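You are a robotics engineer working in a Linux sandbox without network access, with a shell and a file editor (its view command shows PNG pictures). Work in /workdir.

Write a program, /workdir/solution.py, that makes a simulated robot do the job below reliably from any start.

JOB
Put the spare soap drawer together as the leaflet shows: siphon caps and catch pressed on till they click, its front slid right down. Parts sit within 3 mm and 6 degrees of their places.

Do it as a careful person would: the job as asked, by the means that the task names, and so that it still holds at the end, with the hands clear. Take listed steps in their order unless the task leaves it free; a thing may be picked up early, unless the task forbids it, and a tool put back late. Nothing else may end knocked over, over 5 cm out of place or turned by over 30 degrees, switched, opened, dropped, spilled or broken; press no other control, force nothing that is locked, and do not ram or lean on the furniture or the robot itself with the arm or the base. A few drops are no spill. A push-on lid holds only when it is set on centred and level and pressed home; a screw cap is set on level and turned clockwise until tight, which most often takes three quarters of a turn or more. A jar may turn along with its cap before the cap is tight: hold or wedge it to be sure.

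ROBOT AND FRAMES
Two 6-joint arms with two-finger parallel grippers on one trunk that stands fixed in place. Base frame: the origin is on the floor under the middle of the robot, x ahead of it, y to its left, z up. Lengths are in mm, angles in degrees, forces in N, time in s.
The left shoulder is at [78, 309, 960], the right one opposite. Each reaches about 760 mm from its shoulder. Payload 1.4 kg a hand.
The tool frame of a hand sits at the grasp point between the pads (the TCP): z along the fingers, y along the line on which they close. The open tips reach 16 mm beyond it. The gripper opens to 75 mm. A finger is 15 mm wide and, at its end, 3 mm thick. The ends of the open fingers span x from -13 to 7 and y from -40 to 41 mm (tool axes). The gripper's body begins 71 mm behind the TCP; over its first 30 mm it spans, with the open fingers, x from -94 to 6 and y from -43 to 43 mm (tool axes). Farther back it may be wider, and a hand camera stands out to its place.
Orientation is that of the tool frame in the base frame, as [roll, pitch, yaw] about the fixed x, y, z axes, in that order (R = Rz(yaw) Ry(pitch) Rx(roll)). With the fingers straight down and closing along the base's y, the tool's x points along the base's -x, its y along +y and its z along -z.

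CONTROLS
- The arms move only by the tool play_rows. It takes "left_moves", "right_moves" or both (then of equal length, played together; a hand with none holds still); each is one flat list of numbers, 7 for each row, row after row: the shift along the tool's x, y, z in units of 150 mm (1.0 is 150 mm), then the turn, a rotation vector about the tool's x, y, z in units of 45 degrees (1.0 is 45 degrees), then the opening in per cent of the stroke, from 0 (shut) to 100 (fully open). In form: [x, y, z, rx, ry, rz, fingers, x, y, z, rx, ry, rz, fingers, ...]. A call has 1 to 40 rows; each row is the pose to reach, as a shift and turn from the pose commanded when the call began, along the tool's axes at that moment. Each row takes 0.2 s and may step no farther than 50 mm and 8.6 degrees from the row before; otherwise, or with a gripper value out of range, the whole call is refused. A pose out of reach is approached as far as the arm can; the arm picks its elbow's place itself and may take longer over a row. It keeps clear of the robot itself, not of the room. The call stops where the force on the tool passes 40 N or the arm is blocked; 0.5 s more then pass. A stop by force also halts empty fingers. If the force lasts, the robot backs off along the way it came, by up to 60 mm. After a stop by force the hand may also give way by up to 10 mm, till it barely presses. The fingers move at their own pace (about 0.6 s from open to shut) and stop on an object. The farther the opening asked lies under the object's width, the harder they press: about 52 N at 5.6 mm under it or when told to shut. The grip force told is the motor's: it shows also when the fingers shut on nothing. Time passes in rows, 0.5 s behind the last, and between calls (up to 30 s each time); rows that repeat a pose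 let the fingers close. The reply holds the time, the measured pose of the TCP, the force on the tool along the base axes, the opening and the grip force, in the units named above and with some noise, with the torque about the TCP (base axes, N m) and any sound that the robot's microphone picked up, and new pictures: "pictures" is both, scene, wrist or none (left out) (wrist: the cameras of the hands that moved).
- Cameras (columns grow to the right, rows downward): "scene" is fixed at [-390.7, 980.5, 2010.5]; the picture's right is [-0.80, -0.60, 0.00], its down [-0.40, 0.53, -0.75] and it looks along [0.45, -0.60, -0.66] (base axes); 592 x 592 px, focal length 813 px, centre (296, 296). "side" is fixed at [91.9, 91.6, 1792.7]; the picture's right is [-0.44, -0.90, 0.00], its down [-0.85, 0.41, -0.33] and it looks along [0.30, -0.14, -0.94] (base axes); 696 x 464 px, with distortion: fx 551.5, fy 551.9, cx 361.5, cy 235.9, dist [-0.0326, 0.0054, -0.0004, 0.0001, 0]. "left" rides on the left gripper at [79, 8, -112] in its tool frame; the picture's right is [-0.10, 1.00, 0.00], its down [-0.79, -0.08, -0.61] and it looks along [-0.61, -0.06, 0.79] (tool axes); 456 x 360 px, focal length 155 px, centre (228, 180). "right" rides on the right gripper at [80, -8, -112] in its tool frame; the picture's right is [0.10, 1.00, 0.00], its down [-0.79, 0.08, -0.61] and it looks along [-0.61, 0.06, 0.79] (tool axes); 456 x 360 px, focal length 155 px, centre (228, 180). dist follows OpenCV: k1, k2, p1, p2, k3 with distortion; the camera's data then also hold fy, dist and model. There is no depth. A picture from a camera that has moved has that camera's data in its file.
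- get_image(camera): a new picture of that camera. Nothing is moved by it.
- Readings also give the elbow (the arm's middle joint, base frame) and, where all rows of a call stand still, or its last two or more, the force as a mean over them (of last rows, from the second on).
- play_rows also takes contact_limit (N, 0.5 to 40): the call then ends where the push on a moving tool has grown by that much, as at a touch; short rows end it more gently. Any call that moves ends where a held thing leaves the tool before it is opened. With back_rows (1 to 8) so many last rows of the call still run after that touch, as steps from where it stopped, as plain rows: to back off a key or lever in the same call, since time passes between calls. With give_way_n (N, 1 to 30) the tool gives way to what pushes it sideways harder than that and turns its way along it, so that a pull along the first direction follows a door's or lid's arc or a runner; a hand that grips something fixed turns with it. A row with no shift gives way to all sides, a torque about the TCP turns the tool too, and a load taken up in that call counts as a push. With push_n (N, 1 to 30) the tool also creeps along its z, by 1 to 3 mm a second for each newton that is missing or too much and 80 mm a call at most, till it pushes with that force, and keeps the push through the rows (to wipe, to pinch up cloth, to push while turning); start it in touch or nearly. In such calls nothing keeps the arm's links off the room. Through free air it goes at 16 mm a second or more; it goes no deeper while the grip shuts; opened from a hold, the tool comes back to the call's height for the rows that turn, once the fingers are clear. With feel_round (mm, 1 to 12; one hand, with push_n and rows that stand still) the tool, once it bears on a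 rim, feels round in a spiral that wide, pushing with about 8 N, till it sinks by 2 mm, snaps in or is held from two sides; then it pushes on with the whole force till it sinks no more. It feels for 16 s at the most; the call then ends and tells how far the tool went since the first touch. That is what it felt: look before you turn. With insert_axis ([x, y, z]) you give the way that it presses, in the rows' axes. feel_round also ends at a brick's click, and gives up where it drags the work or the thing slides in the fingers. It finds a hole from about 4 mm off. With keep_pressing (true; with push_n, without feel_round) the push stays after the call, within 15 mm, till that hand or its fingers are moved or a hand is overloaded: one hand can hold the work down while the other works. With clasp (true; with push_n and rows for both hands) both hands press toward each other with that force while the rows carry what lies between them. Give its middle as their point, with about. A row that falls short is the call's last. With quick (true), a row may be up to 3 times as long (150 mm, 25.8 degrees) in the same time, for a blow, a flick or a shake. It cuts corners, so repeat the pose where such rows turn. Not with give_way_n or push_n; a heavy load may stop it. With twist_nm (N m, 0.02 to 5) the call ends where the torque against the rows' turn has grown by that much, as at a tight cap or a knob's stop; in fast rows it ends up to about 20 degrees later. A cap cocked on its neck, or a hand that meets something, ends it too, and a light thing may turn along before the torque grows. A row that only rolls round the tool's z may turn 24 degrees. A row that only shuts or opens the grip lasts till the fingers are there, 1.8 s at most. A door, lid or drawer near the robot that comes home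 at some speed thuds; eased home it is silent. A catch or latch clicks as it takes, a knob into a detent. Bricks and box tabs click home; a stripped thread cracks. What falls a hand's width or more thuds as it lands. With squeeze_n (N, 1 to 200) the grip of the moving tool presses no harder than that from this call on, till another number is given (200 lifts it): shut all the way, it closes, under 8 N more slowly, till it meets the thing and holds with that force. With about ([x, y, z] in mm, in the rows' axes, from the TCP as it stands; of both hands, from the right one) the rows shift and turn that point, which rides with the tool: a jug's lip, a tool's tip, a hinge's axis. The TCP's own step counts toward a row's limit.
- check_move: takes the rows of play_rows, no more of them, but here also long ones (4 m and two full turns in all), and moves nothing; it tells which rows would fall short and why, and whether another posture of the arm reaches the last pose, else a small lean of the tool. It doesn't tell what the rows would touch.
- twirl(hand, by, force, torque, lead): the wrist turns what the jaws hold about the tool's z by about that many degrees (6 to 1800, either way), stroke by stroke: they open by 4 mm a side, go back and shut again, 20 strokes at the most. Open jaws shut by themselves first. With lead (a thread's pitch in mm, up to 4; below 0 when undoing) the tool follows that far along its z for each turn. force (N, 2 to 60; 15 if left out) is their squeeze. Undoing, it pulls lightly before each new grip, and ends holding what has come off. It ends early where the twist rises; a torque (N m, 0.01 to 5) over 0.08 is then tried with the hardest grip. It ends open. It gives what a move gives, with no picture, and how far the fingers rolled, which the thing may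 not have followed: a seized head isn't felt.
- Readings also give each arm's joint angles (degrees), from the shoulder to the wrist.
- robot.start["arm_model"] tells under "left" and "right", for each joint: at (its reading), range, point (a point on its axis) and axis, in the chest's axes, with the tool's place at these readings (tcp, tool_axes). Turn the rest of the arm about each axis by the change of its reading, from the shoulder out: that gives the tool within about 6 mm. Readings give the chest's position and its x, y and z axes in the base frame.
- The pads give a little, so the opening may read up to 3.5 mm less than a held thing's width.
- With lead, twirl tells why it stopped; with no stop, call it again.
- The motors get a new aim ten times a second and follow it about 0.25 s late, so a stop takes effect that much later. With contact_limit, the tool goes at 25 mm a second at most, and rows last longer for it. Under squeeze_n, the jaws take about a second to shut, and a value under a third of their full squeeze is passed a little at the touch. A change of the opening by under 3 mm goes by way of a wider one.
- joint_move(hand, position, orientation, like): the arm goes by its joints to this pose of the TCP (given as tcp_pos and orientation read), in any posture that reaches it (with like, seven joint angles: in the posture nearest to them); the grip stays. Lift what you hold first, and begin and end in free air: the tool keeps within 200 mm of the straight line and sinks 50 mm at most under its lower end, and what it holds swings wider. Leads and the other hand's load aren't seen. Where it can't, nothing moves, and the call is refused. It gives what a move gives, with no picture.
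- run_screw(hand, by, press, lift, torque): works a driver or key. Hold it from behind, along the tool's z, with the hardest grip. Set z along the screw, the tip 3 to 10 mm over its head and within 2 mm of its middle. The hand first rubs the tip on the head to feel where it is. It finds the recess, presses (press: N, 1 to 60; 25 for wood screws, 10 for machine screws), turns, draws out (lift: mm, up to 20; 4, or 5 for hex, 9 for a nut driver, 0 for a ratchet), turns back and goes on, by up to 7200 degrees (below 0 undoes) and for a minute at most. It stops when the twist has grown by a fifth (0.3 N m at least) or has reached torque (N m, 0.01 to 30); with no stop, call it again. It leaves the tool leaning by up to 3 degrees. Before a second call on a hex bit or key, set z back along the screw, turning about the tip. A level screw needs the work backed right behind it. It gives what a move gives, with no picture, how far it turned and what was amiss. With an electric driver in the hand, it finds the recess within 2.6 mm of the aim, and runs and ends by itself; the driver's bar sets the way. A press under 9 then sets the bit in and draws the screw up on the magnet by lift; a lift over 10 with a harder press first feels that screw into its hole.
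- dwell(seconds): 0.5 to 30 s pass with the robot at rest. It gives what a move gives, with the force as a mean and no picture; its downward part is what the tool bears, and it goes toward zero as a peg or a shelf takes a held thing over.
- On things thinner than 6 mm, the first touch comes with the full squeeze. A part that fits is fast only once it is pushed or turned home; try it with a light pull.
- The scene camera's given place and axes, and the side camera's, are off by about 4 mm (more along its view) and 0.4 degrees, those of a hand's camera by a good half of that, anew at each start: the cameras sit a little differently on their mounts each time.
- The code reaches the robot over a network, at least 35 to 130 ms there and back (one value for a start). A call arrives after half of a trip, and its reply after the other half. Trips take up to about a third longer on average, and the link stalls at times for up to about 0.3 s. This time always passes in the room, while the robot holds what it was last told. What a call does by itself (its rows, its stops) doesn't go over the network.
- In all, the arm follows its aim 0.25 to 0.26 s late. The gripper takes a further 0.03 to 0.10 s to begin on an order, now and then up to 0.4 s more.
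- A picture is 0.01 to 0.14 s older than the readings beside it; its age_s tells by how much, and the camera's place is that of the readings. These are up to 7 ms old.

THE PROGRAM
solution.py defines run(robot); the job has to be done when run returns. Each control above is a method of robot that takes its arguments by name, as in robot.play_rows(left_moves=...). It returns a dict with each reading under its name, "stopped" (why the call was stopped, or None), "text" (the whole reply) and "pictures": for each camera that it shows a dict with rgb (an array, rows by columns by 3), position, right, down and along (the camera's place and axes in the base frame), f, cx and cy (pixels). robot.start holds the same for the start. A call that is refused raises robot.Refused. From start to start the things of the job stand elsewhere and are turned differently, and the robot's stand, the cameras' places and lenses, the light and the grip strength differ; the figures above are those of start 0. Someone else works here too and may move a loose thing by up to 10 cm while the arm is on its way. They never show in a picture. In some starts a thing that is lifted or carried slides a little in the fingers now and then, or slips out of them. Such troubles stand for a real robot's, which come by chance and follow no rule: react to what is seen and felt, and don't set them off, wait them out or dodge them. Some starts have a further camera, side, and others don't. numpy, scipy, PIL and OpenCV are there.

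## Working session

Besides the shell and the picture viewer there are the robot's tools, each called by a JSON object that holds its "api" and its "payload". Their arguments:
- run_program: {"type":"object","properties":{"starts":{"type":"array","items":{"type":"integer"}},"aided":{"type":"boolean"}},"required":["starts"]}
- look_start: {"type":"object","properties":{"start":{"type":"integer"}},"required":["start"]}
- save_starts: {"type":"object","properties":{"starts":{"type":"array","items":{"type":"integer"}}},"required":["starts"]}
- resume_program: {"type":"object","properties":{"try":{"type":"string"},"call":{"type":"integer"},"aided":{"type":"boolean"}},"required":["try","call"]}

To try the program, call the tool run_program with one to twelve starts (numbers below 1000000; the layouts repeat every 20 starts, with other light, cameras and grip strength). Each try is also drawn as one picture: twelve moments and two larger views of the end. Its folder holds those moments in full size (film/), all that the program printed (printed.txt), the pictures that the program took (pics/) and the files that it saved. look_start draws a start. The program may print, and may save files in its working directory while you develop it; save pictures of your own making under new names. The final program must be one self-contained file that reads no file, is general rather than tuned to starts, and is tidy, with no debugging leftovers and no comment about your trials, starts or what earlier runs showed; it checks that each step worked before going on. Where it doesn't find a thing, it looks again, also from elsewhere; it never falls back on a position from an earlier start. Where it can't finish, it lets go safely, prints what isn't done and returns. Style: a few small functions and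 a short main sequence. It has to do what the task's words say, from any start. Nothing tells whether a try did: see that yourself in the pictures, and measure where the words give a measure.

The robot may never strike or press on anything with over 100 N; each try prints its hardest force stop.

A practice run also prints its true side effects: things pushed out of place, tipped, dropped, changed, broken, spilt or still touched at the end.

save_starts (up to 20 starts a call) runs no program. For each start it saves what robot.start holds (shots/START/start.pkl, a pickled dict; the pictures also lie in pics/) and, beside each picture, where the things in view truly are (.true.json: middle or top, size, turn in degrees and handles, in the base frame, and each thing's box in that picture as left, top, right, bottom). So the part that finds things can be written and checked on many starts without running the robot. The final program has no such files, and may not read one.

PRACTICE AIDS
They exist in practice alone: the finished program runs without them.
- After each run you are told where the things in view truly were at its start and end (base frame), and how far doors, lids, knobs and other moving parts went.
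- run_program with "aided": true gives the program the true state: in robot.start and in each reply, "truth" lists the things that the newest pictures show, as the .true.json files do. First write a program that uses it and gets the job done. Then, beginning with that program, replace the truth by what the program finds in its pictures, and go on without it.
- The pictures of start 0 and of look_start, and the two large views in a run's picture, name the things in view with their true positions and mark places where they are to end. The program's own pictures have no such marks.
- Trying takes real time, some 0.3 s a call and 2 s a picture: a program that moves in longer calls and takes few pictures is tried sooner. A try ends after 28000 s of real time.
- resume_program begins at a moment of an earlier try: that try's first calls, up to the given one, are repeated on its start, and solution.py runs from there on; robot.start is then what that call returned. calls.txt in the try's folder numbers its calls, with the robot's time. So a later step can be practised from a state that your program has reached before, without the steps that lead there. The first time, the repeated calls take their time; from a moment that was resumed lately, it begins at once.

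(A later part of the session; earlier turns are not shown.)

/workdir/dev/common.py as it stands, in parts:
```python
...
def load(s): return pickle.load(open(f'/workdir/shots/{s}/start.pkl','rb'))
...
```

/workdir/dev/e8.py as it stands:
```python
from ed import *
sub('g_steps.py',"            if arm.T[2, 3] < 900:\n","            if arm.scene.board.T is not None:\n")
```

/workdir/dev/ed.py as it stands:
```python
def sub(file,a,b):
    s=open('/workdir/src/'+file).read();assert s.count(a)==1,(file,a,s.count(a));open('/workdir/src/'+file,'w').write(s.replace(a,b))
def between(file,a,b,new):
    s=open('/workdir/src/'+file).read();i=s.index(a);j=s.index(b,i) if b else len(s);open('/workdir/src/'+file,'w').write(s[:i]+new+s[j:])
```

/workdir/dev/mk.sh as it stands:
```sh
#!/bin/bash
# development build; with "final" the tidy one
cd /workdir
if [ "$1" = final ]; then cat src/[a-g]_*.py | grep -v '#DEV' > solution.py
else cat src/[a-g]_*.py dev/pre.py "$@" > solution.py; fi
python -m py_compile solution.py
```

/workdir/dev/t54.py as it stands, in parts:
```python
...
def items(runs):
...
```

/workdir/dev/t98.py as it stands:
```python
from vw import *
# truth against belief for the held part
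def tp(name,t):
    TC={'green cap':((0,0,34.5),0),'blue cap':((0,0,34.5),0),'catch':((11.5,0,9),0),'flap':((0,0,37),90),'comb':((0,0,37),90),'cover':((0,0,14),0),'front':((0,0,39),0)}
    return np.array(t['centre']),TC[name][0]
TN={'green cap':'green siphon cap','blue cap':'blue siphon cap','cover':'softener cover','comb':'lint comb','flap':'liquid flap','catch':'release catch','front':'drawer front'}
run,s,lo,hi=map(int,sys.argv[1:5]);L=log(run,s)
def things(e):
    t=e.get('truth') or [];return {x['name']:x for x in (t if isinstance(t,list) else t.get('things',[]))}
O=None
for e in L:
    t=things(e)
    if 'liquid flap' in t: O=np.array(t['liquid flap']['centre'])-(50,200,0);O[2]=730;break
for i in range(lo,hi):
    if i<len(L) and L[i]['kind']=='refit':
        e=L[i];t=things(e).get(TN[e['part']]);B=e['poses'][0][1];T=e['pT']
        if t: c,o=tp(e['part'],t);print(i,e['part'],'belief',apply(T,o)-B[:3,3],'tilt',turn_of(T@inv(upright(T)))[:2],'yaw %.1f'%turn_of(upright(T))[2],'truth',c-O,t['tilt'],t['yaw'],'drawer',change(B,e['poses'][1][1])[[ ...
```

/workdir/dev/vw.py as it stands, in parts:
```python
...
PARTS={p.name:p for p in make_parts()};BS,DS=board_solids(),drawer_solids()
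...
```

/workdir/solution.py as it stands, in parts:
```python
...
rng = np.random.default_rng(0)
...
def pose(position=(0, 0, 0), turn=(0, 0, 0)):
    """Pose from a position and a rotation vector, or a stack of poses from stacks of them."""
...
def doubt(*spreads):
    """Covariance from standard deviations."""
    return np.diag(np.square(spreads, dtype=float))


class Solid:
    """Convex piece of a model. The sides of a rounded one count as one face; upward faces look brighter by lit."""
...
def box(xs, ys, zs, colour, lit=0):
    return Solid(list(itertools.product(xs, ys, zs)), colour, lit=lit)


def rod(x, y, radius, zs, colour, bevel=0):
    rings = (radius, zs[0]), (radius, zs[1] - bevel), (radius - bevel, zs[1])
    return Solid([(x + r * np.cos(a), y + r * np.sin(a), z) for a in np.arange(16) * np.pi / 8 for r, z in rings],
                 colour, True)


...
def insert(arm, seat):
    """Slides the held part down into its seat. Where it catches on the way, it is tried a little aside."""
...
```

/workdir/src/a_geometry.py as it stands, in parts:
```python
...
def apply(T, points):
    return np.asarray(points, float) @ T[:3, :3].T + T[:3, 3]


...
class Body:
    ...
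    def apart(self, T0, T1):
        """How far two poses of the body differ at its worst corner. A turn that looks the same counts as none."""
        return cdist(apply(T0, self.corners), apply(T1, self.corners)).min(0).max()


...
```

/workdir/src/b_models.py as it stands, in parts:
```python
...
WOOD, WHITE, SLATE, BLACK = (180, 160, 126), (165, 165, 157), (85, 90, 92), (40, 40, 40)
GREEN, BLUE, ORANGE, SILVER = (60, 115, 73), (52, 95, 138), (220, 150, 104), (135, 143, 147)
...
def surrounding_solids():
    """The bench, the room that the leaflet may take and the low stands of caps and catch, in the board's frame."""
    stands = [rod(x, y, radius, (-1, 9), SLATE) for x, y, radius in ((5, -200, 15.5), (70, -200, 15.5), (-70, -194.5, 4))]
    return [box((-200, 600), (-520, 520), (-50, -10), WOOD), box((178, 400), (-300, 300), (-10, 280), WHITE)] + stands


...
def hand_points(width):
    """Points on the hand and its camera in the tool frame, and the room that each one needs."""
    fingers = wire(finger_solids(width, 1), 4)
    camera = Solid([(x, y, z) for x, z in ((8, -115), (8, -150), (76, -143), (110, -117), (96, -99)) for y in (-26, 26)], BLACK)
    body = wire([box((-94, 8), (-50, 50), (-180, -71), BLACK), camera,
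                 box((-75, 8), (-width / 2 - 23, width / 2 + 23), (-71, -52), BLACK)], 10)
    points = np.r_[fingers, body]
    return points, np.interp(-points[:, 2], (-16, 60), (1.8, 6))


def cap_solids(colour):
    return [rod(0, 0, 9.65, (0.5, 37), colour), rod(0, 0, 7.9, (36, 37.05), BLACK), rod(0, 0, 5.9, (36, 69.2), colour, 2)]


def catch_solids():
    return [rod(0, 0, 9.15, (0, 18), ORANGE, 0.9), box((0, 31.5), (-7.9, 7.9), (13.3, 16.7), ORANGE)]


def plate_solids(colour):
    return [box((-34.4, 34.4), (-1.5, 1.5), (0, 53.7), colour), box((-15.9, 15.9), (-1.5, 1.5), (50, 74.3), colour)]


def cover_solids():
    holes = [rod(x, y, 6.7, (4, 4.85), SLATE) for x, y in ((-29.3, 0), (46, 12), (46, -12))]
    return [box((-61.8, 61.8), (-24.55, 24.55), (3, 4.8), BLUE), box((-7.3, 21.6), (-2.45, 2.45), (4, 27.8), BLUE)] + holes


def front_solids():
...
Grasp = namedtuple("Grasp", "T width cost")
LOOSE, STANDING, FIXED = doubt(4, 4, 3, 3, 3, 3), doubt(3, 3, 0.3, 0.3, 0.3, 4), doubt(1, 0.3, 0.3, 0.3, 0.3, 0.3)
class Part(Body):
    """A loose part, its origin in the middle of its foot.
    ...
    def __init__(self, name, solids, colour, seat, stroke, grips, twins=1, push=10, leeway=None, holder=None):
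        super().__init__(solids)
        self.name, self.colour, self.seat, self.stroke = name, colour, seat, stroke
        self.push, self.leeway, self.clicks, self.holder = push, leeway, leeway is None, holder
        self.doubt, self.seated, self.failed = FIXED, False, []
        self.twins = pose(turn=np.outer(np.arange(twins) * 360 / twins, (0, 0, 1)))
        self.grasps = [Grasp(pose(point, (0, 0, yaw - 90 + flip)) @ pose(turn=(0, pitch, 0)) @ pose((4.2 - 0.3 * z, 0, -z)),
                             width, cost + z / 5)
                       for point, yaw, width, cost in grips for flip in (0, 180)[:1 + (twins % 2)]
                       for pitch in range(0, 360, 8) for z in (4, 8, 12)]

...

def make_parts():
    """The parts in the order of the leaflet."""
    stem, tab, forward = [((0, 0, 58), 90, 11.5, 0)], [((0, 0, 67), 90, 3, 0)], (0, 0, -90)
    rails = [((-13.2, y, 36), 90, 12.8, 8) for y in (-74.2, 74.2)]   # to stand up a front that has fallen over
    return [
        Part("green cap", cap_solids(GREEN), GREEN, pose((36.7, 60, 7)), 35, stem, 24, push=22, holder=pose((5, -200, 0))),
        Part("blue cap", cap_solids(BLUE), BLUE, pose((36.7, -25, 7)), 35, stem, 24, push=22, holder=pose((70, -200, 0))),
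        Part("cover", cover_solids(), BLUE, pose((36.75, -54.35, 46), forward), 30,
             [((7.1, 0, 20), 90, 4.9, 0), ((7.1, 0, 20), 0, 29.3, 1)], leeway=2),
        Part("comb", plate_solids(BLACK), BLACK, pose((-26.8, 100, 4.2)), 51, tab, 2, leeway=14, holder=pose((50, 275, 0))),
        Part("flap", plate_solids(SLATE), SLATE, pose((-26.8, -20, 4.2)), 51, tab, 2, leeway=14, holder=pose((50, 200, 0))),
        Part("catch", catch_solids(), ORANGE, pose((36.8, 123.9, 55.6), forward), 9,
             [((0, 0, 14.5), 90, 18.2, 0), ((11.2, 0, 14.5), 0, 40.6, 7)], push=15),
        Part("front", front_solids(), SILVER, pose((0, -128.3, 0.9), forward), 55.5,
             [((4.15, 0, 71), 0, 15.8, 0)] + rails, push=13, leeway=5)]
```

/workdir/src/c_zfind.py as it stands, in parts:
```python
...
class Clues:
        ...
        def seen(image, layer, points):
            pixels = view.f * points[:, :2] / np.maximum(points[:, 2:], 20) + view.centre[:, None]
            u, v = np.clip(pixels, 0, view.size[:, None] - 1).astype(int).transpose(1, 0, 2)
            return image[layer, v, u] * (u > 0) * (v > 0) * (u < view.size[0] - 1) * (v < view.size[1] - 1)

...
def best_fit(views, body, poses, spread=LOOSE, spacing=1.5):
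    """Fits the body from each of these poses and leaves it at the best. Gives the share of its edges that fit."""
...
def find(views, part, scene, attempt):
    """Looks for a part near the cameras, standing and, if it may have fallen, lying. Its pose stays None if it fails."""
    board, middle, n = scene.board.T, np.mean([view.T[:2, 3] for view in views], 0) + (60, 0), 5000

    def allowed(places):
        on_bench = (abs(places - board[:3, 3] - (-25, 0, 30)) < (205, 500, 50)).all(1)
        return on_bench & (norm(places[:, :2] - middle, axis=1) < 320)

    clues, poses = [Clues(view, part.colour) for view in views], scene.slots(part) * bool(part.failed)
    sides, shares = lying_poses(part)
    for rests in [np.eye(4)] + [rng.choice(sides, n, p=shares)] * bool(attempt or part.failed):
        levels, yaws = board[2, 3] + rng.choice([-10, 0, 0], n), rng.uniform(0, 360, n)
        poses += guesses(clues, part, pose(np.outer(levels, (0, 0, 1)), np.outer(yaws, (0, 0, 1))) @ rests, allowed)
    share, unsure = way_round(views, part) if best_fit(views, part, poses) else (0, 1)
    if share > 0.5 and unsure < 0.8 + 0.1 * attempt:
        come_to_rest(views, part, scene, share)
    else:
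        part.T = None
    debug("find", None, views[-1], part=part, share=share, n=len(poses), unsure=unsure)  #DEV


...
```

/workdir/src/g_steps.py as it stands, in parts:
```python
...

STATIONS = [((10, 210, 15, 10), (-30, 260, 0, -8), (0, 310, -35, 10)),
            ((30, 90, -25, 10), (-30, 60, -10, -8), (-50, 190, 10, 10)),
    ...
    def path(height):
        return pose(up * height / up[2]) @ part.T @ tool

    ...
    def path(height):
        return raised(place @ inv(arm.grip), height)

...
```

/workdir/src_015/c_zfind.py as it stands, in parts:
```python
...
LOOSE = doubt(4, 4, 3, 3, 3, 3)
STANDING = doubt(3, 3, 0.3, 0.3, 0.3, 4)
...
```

View /workdir/v/a.png

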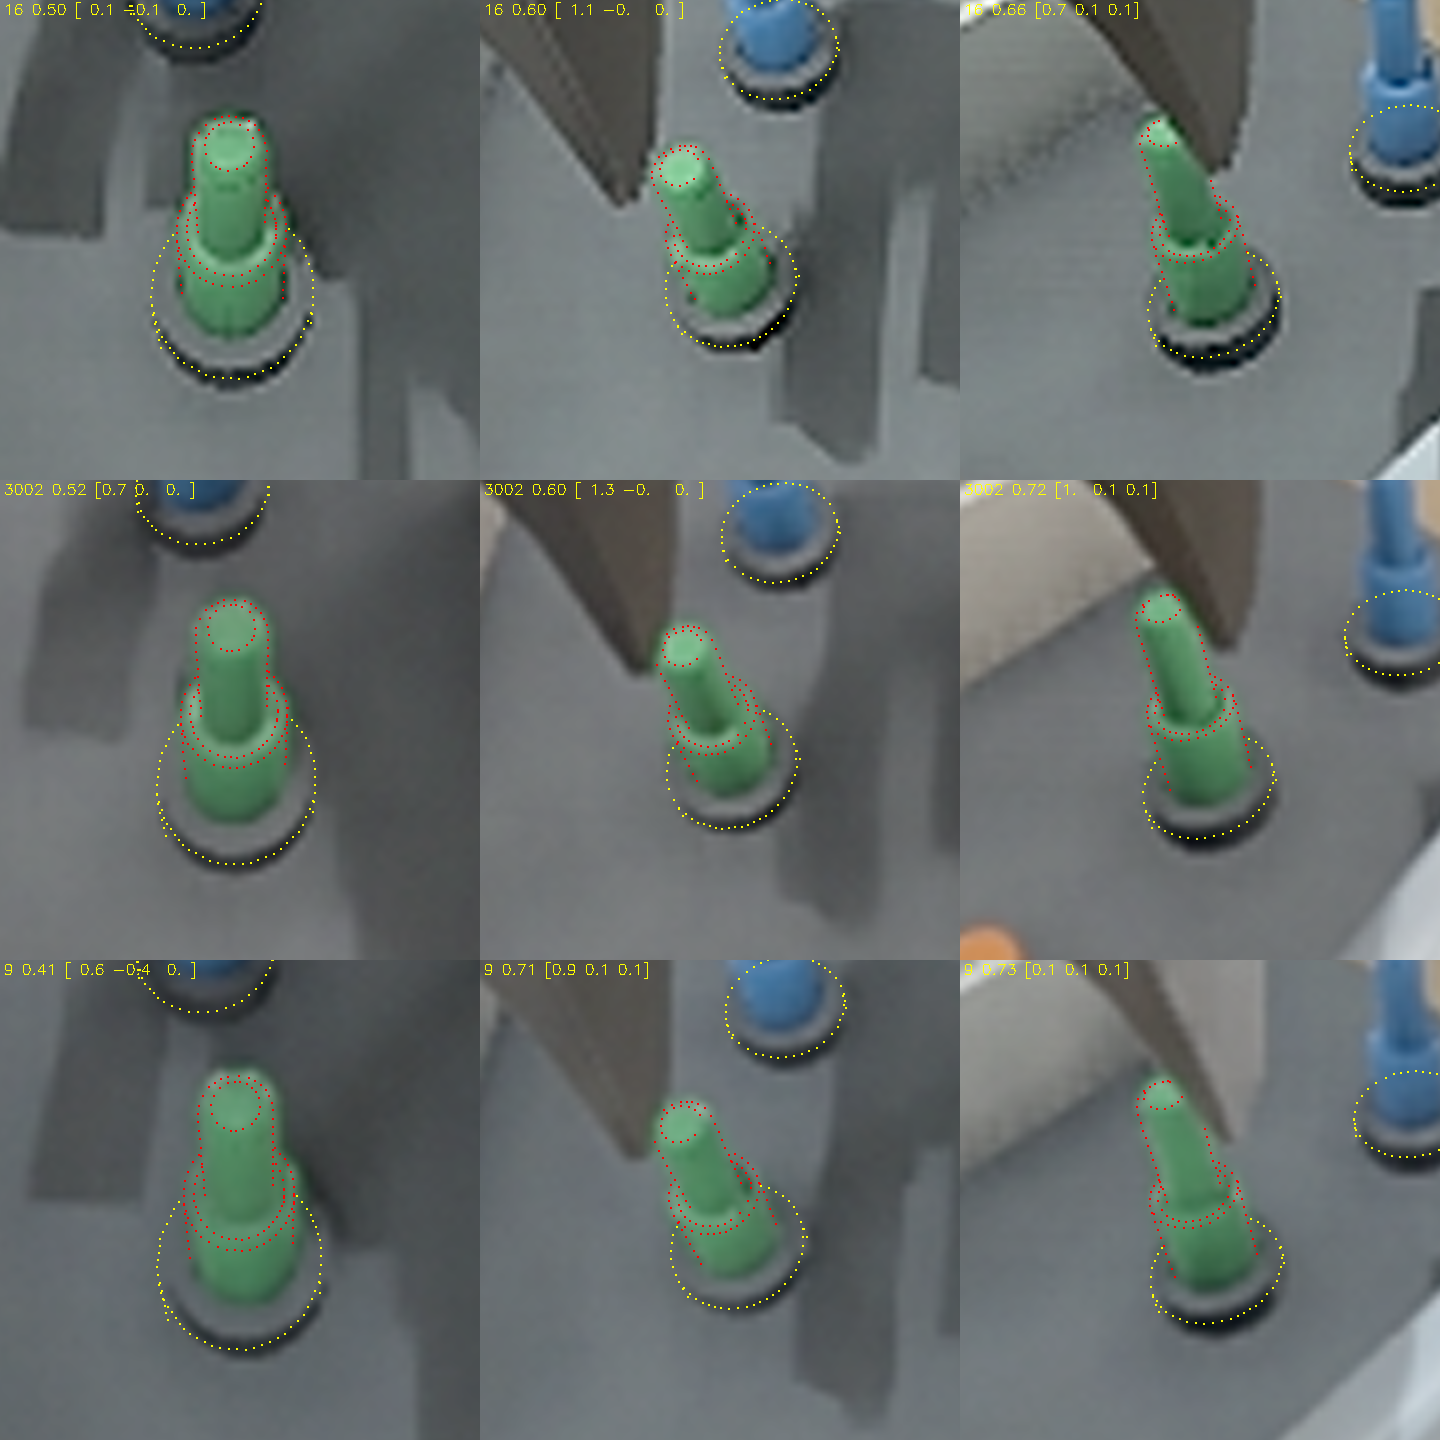

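```bash
cd /workdir/dev && python - <<'E'
from ed import *
between('c_zfind.py','    places = [(seat, FIXED, 4)]','    part.T, part.doubt = found, LOOSE','''    places = [(seat, FIXED, 4, 0.15), *((holder, FIXED, 10, 0.4) for holder in holders), (level, STANDING, 12, 0.15)]
    for place, part.doubt, within, loss in places:
        if part.apart(found, place) < within and best_fit(views, part, [place], 4 * part.doubt) > share - loss:
            return
''')
E
(python t99.py 26,27 0 'green cap blue cap' > f1.txt & python t99.py 26,27 1 'green cap blue cap' > f2.txt; wait); cat f1.txt f2.txt; python t98.py 27 3020 731 900;python t98.py 27 3007 710 1100; python pl.py 27 3007 756 795
```

```text
026_start14 green cap:F [ 1.  -0.1  0.5] t0 blue cap:F [ 0.9 -0.3  0.6] t0
026_start16 green cap:F [ 0.7 -0.1  0.5] t0 blue cap:F [0.5 0.  0.5] t0
026_start18 green cap:F [0.9 0.1 0.7] t0 blue cap:F [0.4 0.2 0.4] t0
027_start3002 green cap:F [ 1.2 -0.   0.7] t0 blue cap:F [0.8 0.1 0.5] t0
027_start3007 green cap:F [ 1.1 -0.1  0.6] t0 blue cap:F [ 0.6 -0.1  0.6] t0
027_start3009 green cap:F [ 0.2 -0.4  0.8] t0 blue cap:F [-0.  -0.3  0.7] t0
027_start3017 green cap:S [0.9 0.1 0.9] t0 blue cap:F [ 0.8 -0.   0.5] t0
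027_start3020 green cap:F [ 0.6 -0.   0.4] t0 blue cap:S [ 1.5 -0.3  0.5] t0
027_start3030 green cap:S [0.7 0.2 0.6] t0 blue cap:F [0.5 0.  0.4] t0
026_start15 green cap:S [0.3 0.2 0.5] t0 blue cap:F [0.  0.1 0.6] t0
026_start17 green cap:S [ 0.9 -0.1  0.7] t0 blue cap:F [ 0.7 -0.2  0.6] t0
026_start9 green cap:F [ 0.6 -0.4  0.7] t0 blue cap:F [ 0.4 -0.   0.7] t0
027_start3003 green cap:F [0.8 0.1 0.8] t0 blue cap:F [0.3 0.  0.5] t0
027_start3008 green cap:F [ 0.7 -0.6  0.7] t0 blue cap:None
027_start3016 green cap:F [ 0.7 -0.1  0.5] t0 blue cap:F [ 0.1 -0.2  0.4] t0
027_start3018 green cap:F [ 0.8 -0.   0.6] t0 blue cap:F [ 0.4 -0.   0.5] t0
027_start3021 green cap:F [ 0.6 -0.1  0.5] t0 blue cap:F [ 0.6 -0.2  0.4] t0
027_start3033 green cap:F [1.1 0.1 0.7] t0 blue cap:F [ 0.4 -0.   0.4] t0
735 front belief [-148.34 -118.85   29.95] tilt [-0.29  0.2 ] yaw -166.9 truth [-148. -120.   29.] 0 -167.0 drawer [ 3.3  -0.79 -0.11]
745 front belief [-147.94 -118.84   30.67] tilt [-0.45  0.01] yaw -166.9 truth [-148. -120.   29.] 0 -167.0 drawer [ 3.3  -0.79 -0.11]
763 front belief [   0.54 -128.82  122.92] tilt [-0.33  0.16] yaw -90.3 truth [   0. -129.  125.] 1 -90.0 drawer [ 1.02 -0.73  0.17]
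778 front belief [  -1.69 -129.6    99.12] tilt [-0.   -0.02] yaw -90.0 truth [  -2. -130.  100.] 0 -90.0 drawer [ 0.99 -0.67  0.17]
796 front belief [  -0.9  -129.77   99.36] tilt [ 0.13 -0.1 ] yaw -90.3 truth [  -1. -130.  101.] 0 -90.0 drawer [ 1.02 -0.63  0.18]
817 front belief [   0.46 -129.73  100.18] tilt [ 0.12 -0.  ] yaw -90.3 truth [   0. -130.  102.] 0 -90.0 drawer [ 0.99 -0.6   0.16]
836 front belief [  -2.02 -130.14   99.99] tilt [0.   0.07] yaw -90.1 truth [  -2. -131.  101.] 0 -90.0 drawer [ 0.95 -0.59  0.16]
883 front belief [  -1.83 -128.17   40.89] tilt [0.38 0.27] yaw -90.3 truth [  -2. -128.   40.] 0 -90.0 drawer [-0.28 -0.64 -0.24]
714 front belief [   7.59 -300.85   39.92] tilt [-0.16  0.09] yaw -146.5 truth [   7. -301.   39.] 0 -146.0 drawer [ 0.86  0.22 -0.23]
724 front belief [   7.42 -302.48   39.47] tilt [0.04 0.06] yaw -146.8 truth [   7. -301.   39.] 0 -146.0 drawer [ 0.86  0.22 -0.23]
744 front belief [  -0.16 -130.66  128.21] tilt [-0.68 -0.25] yaw -90.6 truth [  -1. -130.  129.] 1 -90.0 drawer [ 1.58  0.29 -0.26]
756 front belief [  -0.61 -127.16   99.55] tilt [-0.06 -0.75] yaw -90.2 truth [   0. -127.   99.] 1 -90.0 drawer [ 1.61  0.41 -0.27]
798 front belief [   1.27 -127.85   98.62] tilt [0.24 0.47] yaw -90.2 truth [   1. -128.   92.] 1 -90.0 drawer [ 1.73  0.62 -0.24]
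844 front belief [   3.47 -127.77  101.36] tilt [-0.01  0.11] yaw -90.5 truth [   4. -128.   94.] 0 -90.0 drawer [ 1.88  0.88 -0.22]
886 front belief [   0.69 -127.17  102.02] tilt [0.09 0.03] yaw -90.2 truth [   1. -127.   95.] 1 -90.0 drawer [ 2.44  1.19 -0.  ]
929 front belief [   1.7  -125.34   95.59] tilt [0.09 0.44] yaw -90.1 truth [   2. -126.   94.] 0 -90.0 drawer [ 2.41  1.51 -0.03]
950 front belief [   0.92 -127.34   99.78] tilt [0.28 0.07] yaw -90.0 truth [   1. -127.   99.] 0 -90.0 drawer [ 2.45  1.42 -0.02]
967 front belief [   5.37 -126.99  102.44] tilt [ 0.21 -0.24] yaw -90.4 truth [   5. -128.  101.] 1 -90.0 drawer [ 2.24  1.41 -0.07]
989 front belief [  -0.95 -126.59  100.43] tilt [0.13 0.29] yaw -90.2 truth [  -1. -128.   99.] 0 -90.0 drawer [ 2.33  1.63 -0.07]
1027 front belief [   0.19 -126.4    41.24] tilt [ 0.29 -0.15] yaw -90.2 truth [   1. -127.   40.] 1 -90.0 drawer [ 2.04  1.8  -0.18]
756 refit [386.5 -49.0 791.0] [-0.01 0.00 1.00] [0.69]
757 [384.0 -54.2 866.7] [-4 -2 -1] [-0.1 0.3 -0.5 0.1 -0.1 0.2] 15.5 
758 [386.3 -53.8 867.7] [-3 -3 -1] [-0.1 0.1 -0.3 0.0 -0.3 -0.0] 15.5 
759 [388.2 -54.0 869.3] [2 0 -1] [-0.1 -0.7 -0.1 0.2 -0.6 -0.1] 15.5 
760 [387.9 -53.6 869.2] [2 2 -1] [-0.1 -0.7 -0.0 0.3 -0.9 -0.2] 15.5 
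761 [385.9 -54.0 869.6] [1 1 -2] [-0.0 -0.7 0.0 0.1 -0.5 0.1] 15.5 
762 settle
763 [386.1 -53.8 868.8] [2 2 -0] [0.0 -0.7 0.5 -0.5 -0.3 0.3] 15.5 
764 [386.3 -53.7 866.9] [1 1 -1] [0.1 -0.5 0.5 -0.5 -0.1 0.3] 15.2 
765 [384.9 -53.1 862.6] [-2 -3 -0] [-0.0 0.5 -0.1 -0.1 0.1 0.1] 15.2 
766 [386.3 -53.8 861.2] [0 1 -0] [0.1 0.7 0.0 -0.2 0.2 0.1] 15.2 
767 [385.9 -53.1 856.8] [0 1 -1] [-0.1 0.4 0.1 -0.1 0.1 -0.0] 15.2 
768 [385.7 -53.4 855.0] [-2 -2 1] [-0.1 0.5 0.2 -0.4 0.1 -0.1] 15.2 
769 [386.3 -54.1 853.6] [-1 0 -0] [-0.1 0.7 0.3 -0.7 -0.0 -0.2] 15.2 
770 [386.5 -53.8 848.7] [-1 -0 0] [-0.1 0.3 0.5 -0.7 -0.1 -0.3] 15.2 
771 [386.1 -54.2 844.8] [-0 0 -1] [-0.1 0.4 0.1 -0.3 -0.0 -0.3] 15.2 
772 [385.9 -54.4 842.6] [-1 -0 -1] [-0.0 0.5 0.1 -0.4 0.1 -0.1] 15.2 
773 [385.9 -53.9 839.5] [0 1 0] [-0.0 0.7 -0.2 -0.2 0.1 -0.0] 15.2 
774 [386.0 -53.8 837.5] [-0 0 1] [-0.0 0.8 -0.2 -0.2 0.2 0.1] 15.2 
775 [385.1 -53.3 832.7] [-1 -1 -1] [-0.2 0.5 -0.1 -0.3 0.2 0.1] 15.2 
776 [386.6 -53.8 831.6] [-2 -1 0] [-0.1 0.5 0.4 -0.8 0.2 0.2] 15.2 
777 [386.1 -53.7 828.4] [-0 0 -0] [-0.1 0.3 0.6 -1.1 0.3 0.2] 15.2 
778 [386.2 -54.1 823.3] [0 1 -0] [-0.1 0.2 0.3 -0.7 0.3 0.1] 15.2 
779 [385.5 -53.7 819.9] [-0 0 1] [-0.1 0.6 -0.2 -0.2 0.3 -0.0] 15.2 
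780 [385.8 -53.7 818.4] [-0 -0 1] [-0.1 0.9 -0.4 -0.2 0.3 -0.1] 15.2 
781 [385.8 -53.7 818.0] [-1 -2 2] [-0.1 1.1 -0.1 -0.8 0.4 -0.2] 15.2 
782 [386.0 -54.2 817.8] [-1 -1 4] [-0.1 1.5 0.0 -1.3 0.4 -0.2] 15.2 
783 [385.9 -54.0 817.7] [-2 -1 4] [-0.1 1.8 0.2 -1.8 0.4 -0.3] 15.2 
784 [386.3 -54.2 817.5] [-2 -1 6] [0.0 2.1 0.3 -2.2 0.6 -0.1] 15.2 
785 [386.3 -54.2 817.3] [-1 -1 7] [0.1 2.4 0.5 -2.6 0.7 0.1] 15.2 
786 [385.6 -53.5 816.8] [-1 -1 10] [0.0 2.7 0.6 -3.0 0.8 0.2] 15.2 
787 [385.6 -53.5 816.7] [-0 -1 10] [0.0 3.0 0.7 -3.5 0.9 0.3] 15.2 
788 [385.7 -53.6 816.4] [-1 -0 11] [0.0 3.3 0.9 -3.9 1.0 0.3] 15.2 
789 [385.7 -53.5 816.1] [-1 -2 13] [-0.0 3.6 1.0 -4.3 1.2 0.3] 15.2 
790 [386.4 -54.1 816.0] [-2 -2 14] [0.1 3.9 1.2 -4.8 1.3 0.4] 15.2 
791 [386.4 -53.8 818.5] [0 0 1] [0.0 0.3 0.1 -0.3 0.2 0.1] 15.2 
792 stop 8.8 [0.1 0.0 8.8 0.4 0.1 0.1] False
793 [385.6 -54.2 863.7] [-0 1 -2] [-0.0 -0.9 -0.8 1.2 -0.0 0.0] 15.2 
794 [386.7 -53.7 870.8] [3 2 -1] [0.0 -0.8 -0.3 0.7 0.1 0.2] 15.2 
```

```bash
cd /workdir/dev && cat > t101.py <<'E'
from vw import *
TN={'green cap':'green siphon cap','blue cap':'blue siphon cap','cover':'softener cover','comb':'lint comb','flap':'liquid flap','catch':'release catch','front':'drawer front'}
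TC={'green cap':(0,0,34.5),'blue cap':(0,0,34.5),'catch':(11.5,0,9),'flap':(0,0,37),'comb':(0,0,37),'cover':(0,0,14),'front':(0,0,39)}
def things(e):
    t=e.get('truth') or [];return {x['name']:x for x in (t if isinstance(t,list) else t.get('things',[]))}
R={}
for d in sorted(glob.glob('/workdir/runs/*')):
    run=int(d.split('/')[-1][:3]);s=int(d.split('start')[-1])
    if run<int(sys.argv[1]) or not os.path.exists(d+'/log.pkl'): continue
    L=pickle.load(open(d+'/log.pkl','rb'))
    for i,e in enumerate(L):
        if e['kind']=='stop':
            n=e['held'];nx=[x for x in L[i:i+12] if x['kind']=='refit' and x['part']==n];sl=None
            if nx and TN[n] in things(nx[0]):
                t=things(nx[0])[TN[n]];sl=apply(nx[0]['pT'],TC[n])[2]-t['centre'][2]
            first=not any(x['kind']=='stop' and x['held']==n for x in L[:i])
            R.setdefault(n,[]).append((run,s,i,e['left'],e['click'],sl,first))
for n,r in R.items():
    f=[x for x in r if x[6]];ok=[x for x in f if x[4] or (x[3]<PARTS[n].leeway if PARTS[n].leeway else False)]
    print(n,'first-try',len(ok),'/',len(f),'ok heights',np.percentile([x[3] for x in ok],[0,10,50,90,100]))
    print('   ',' '.join(f"{x[0]}/{x[1]}:{x[3]:.1f}({'' if x[5] is None else round(x[5])})" for x in r if not x[4] and 2<x[3]<25))
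E
python t101.py 17
```

```text
green cap first-try 41 / 44 ok heights [-2.31 -0.92 -0.28  0.56  0.82]
    25/9:18.2(-2)
blue cap first-try 32 / 35 ok heights [-1.92 -1.01 -0.23  0.52  0.72]
    
cover first-try 22 / 34 ok heights [-2.34 -1.66 -0.66 -0.01  1.04]
    17/1008:7.4(0) 17/1010:8.7(0) 17/1019:7.9() 17/1025:7.0(-2) 19/2001:7.3(-3) 19/2001:7.7(-3) 19/2001:7.6(-3) 19/2001:8.8(-3) 19/2010:9.1(-3) 19/2013:8.2(2) 19/2015:8.3(-2) 27/3003:8.9(-2) 27/3007:9.2(0) 27/3009:7.3(0) 27/3009:6.0(-1) 27/3016:9.6(2)
comb first-try 32 / 33 ok heights [-1.6  -0.69 -0.08  1.    5.86]
    27/3017:3.0(-3) 27/3021:5.9(-3)
flap first-try 33 / 33 ok heights [-1.14 -1.03 -0.26  0.72  6.84]
    17/1021:6.8(5) 17/1021:6.3(5) 17/1021:7.2(5) 17/1021:7.3(5) 17/1021:6.2(5) 17/1021:7.0(5) 17/1021:7.1(5)
catch first-try 31 / 33 ok heights [-2.44 -2.04 -0.95 -0.11  2.28]
    17/1018:7.7(1) 27/3007:6.8(0) 27/3007:7.0(-1)
front first-try 33 / 41 ok heights [-0.49 -0.21  0.83  1.64  2.92]
    17/1019:2.9(1) 27/3007:8.8(7) 27/3007:6.4() 27/3007:6.6(7) 27/3007:6.9(2)
```

```bash
cd /workdir && python - <<'E'
import sys;sys.path.insert(0,'dev')
from ed import *
sub('b_models.py','push=13, leeway=5)','push=13, leeway=12)')
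E
dev/mk.sh final; awk 'length>120{print FILENAME": "FNR": "length}' solution.py; wc solution.py; python -m pyflakes solution.py 2>&1 | head; grep -c "^def \|^    def " solution.py
```

```text
solution.py: 145: 122
solution.py: 197: 128
solution.py: 205: 122
solution.py: 218: 123
solution.py: 249: 124
solution.py: 264: 123
solution.py: 265: 122
solution.py: 268: 124
solution.py: 269: 124
solution.py: 536: 121
solution.py: 628: 121
solution.py: 870: 121
solution.py: 1053: 121
solution.py: 1058: 126
 1265  8318 63645 solution.py
python3.13: No module named pyflakes
116
```

```bash
cd /workdir && python - <<'E'
import sys;sys.path.insert(0,'dev')
from ed import *
sub('b_models.py','''    stands = [rod(x, y, radius, (-1, 9), SLATE) for x, y, radius in ((5, -200, 15.5), (70, -200, 15.5), (-70, -194.5, 4))]
    return [box((-200, 600), (-520, 520), (-50, -10), WOOD), box((178, 400), (-300, 300), (-10, 280), WHITE)] + stands
''','''    bench, leaflet = box((-200, 600), (-520, 520), (-50, -10), WOOD), box((178, 400), (-300, 300), (-10, 280), WHITE)
    stands = (5, -200, 15.5), (70, -200, 15.5), (-70, -194.5, 4)
    return [bench, leaflet] + [rod(x, y, radius, (-1, 9), SLATE) for x, y, radius in stands]
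''')
sub('b_models.py','''    camera = Solid([(x, y, z) for x, z in ((8, -115), (8, -150), (76, -143), (110, -117), (96, -99)) for y in (-26, 26)], BLACK)
''','''    profile = (8, -115), (8, -150), (76, -143), (110, -117), (96, -99)
    camera = Solid([(x, y, z) for x, z in profile for y in (-26, 26)], BLACK)
''')
sub('b_models.py','''    return [rod(0, 0, 9.65, (0.5, 37), colour), rod(0, 0, 7.9, (36, 37.05), BLACK), rod(0, 0, 5.9, (36, 69.2), colour, 2)]
''','''    bell, stem = rod(0, 0, 9.65, (0.5, 37), colour), rod(0, 0, 5.9, (36, 69.2), colour, 2)
    return [bell, rod(0, 0, 7.9, (36, 37.05), BLACK), stem]
''')
sub('b_models.py','''    return [box((-61.8, 61.8), (-24.55, 24.55), (3, 4.8), BLUE), box((-7.3, 21.6), (-2.45, 2.45), (4, 27.8), BLUE)] + holes
''','''    plate, tab = box((-61.8, 61.8), (-24.55, 24.55), (3, 4.8), BLUE), box((-7.3, 21.6), (-2.45, 2.45), (4, 27.8), BLUE)
    return [plate, tab] + holes
''')
sub('b_models.py','''        self.grasps = [Grasp(pose(point, (0, 0, yaw - 90 + flip)) @ pose(turn=(0, pitch, 0)) @ pose((4.2 - 0.3 * z, 0, -z)),
                             width, cost + z / 5)
''','''        self.grasps = [Grasp(pose(point, (0, 0, yaw - 90 + flip)) @ pose(turn=(0, pitch, 0))
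                             @ pose((4.2 - 0.3 * z, 0, -z)), width, cost + z / 5)
''')
between('b_models.py','def make_parts',None,'''def make_parts():
    """The parts in the order of the leaflet."""
    stem, tab, forward = [((0, 0, 58), 90, 11.5, 0)], [((0, 0, 67), 90, 3, 0)], (0, 0, -90)
    rails = [((-13.2, y, 36), 90, 12.8, 8) for y in (-74.2, 74.2)]   # to stand up a front that has fallen over
    cap = dict(stroke=35, grips=stem, twins=24, push=22)
    plate = dict(stroke=51, grips=tab, twins=2, leeway=14)
    return [
        Part("green cap", cap_solids(GREEN), GREEN, pose((36.7, 60, 7)), holder=pose((5, -200, 0)), **cap),
        Part("blue cap", cap_solids(BLUE), BLUE, pose((36.7, -25, 7)), holder=pose((70, -200, 0)), **cap),
        Part("cover", cover_solids(), BLUE, pose((36.75, -54.35, 46), forward), stroke=30, leeway=2,
             grips=[((7.1, 0, 20), 90, 4.9, 0), ((7.1, 0, 20), 0, 29.3, 1)]),
        Part("comb", plate_solids(BLACK), BLACK, pose((-26.8, 100, 4.2)), holder=pose((50, 275, 0)), **plate),
        Part("flap", plate_solids(SLATE), SLATE, pose((-26.8, -20, 4.2)), holder=pose((50, 200, 0)), **plate),
        Part("catch", catch_solids(), ORANGE, pose((36.8, 123.9, 55.6), forward), stroke=9, push=15,
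             grips=[((0, 0, 14.5), 90, 18.2, 0), ((11.2, 0, 14.5), 0, 40.6, 7)]),
        Part("front", front_solids(), SILVER, pose((0, -128.3, 0.9), forward), stroke=55.5, push=13, leeway=12,
             grips=[((4.15, 0, 71), 0, 15.8, 0)] + rails)]

''')
sub('c_zfind.py','''    """Looks for a part near the cameras, standing and, if it may have fallen, lying. Its pose stays None if it fails."""''','''    """Looks for a part near the cameras: standing and, if it may have fallen, lying. Its pose is None on failure."""''')
E
dev/mk.sh final; awk 'length>120{print FNR": "$0}' solution.py
```

```text
543:         return (length * seen(edges, direction.astype(int), points) + area * seen(self.faces, 1 * lit, spots) / 6).sum(1)
877:         while height > end + 0.7 and stalls < 8 + 2 * min(self.force[2], force) and not (self.held and self.held.seated):
1060:     for x, y, yaw in ((350, -120, 10), (320, -30, 15), (340, -220, 20), (360, -70, -10), (400, -100, 0), (280, -120, 0)):
1065:         share = best_fit([view], whole, pose(rng.normal(places, (10, 10, 0))), lever @ doubt(22, 22, 8, 3, 3, 3) @ lever.T, 4)
```

```bash
cd /workdir && python - <<'E'
import sys;sys.path.insert(0,'dev')
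from ed import *
sub('c_zfind.py','''        return (length * seen(edges, direction.astype(int), points) + area * seen(self.faces, 1 * lit, spots) / 6).sum(1)
''','''        on_edges, on_faces = seen(edges, direction.astype(int), points), seen(self.faces, lit.astype(int), spots)
        return (length * on_edges + area * on_faces / 6).sum(1)
''')
sub('e_arm.py','''        while height > end + 0.7 and stalls < 8 + 2 * min(self.force[2], force) and not (self.held and self.held.seated):
            step, before''','''        while height > end + 0.7 and stalls < 8 + 2 * min(self.force[2], force):
            if self.held and self.held.seated:
                break
            step, before''')
sub('g_steps.py','''    for x, y, yaw in ((350, -120, 10), (320, -30, 15), (340, -220, 20), (360, -70, -10), (400, -100, 0), (280, -120, 0)):
''','''    for x, y, yaw in LOOKOUTS:
''')
sub('g_steps.py','''        share = best_fit([view], whole, pose(rng.normal(places, (10, 10, 0))), lever @ doubt(22, 22, 8, 3, 3, 3) @ lever.T, 4)
''','''        spread = lever @ doubt(22, 22, 8, 3, 3, 3) @ lever.T
        share = best_fit([view], whole, pose(rng.normal(places, (10, 10, 0))), spread, 4)
''')
sub('g_steps.py','''STATIONS = [((10, 210''','''# Where the hand goes to look for the board (x, y, yaw), and for parts (x, y from the board's middle, yaw, tilt).
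LOOKOUTS = [(350, -120, 10), (320, -30, 15), (340, -220, 20), (360, -70, -10), (400, -100, 0), (280, -120, 0)]
STATIONS = [((10, 210''')
E
dev/mk.sh final; awk 'length>120{print FNR": "$0}' solution.py; dev/mk.sh; cp -r src src_028; cd dev; time python t50.py 0,5 | tail -20
```

```text
0 cover l4 w5 z[-0.0 -0.2 -1.0] cam[472 279 856] >[-150 88] | cover r4 | flap l11 | catch r4 >[-150 183] | catch l7 | front r5 >[-149 -157] 94
5 green r7 | cover l7 w29 z[0.0 0.0 -1.0] cam[470 302 850] >[-148 -150] | cover r4 | catch l9 52
real	2m38.086s
user	2m37.367s
sys	0m0.539s
```

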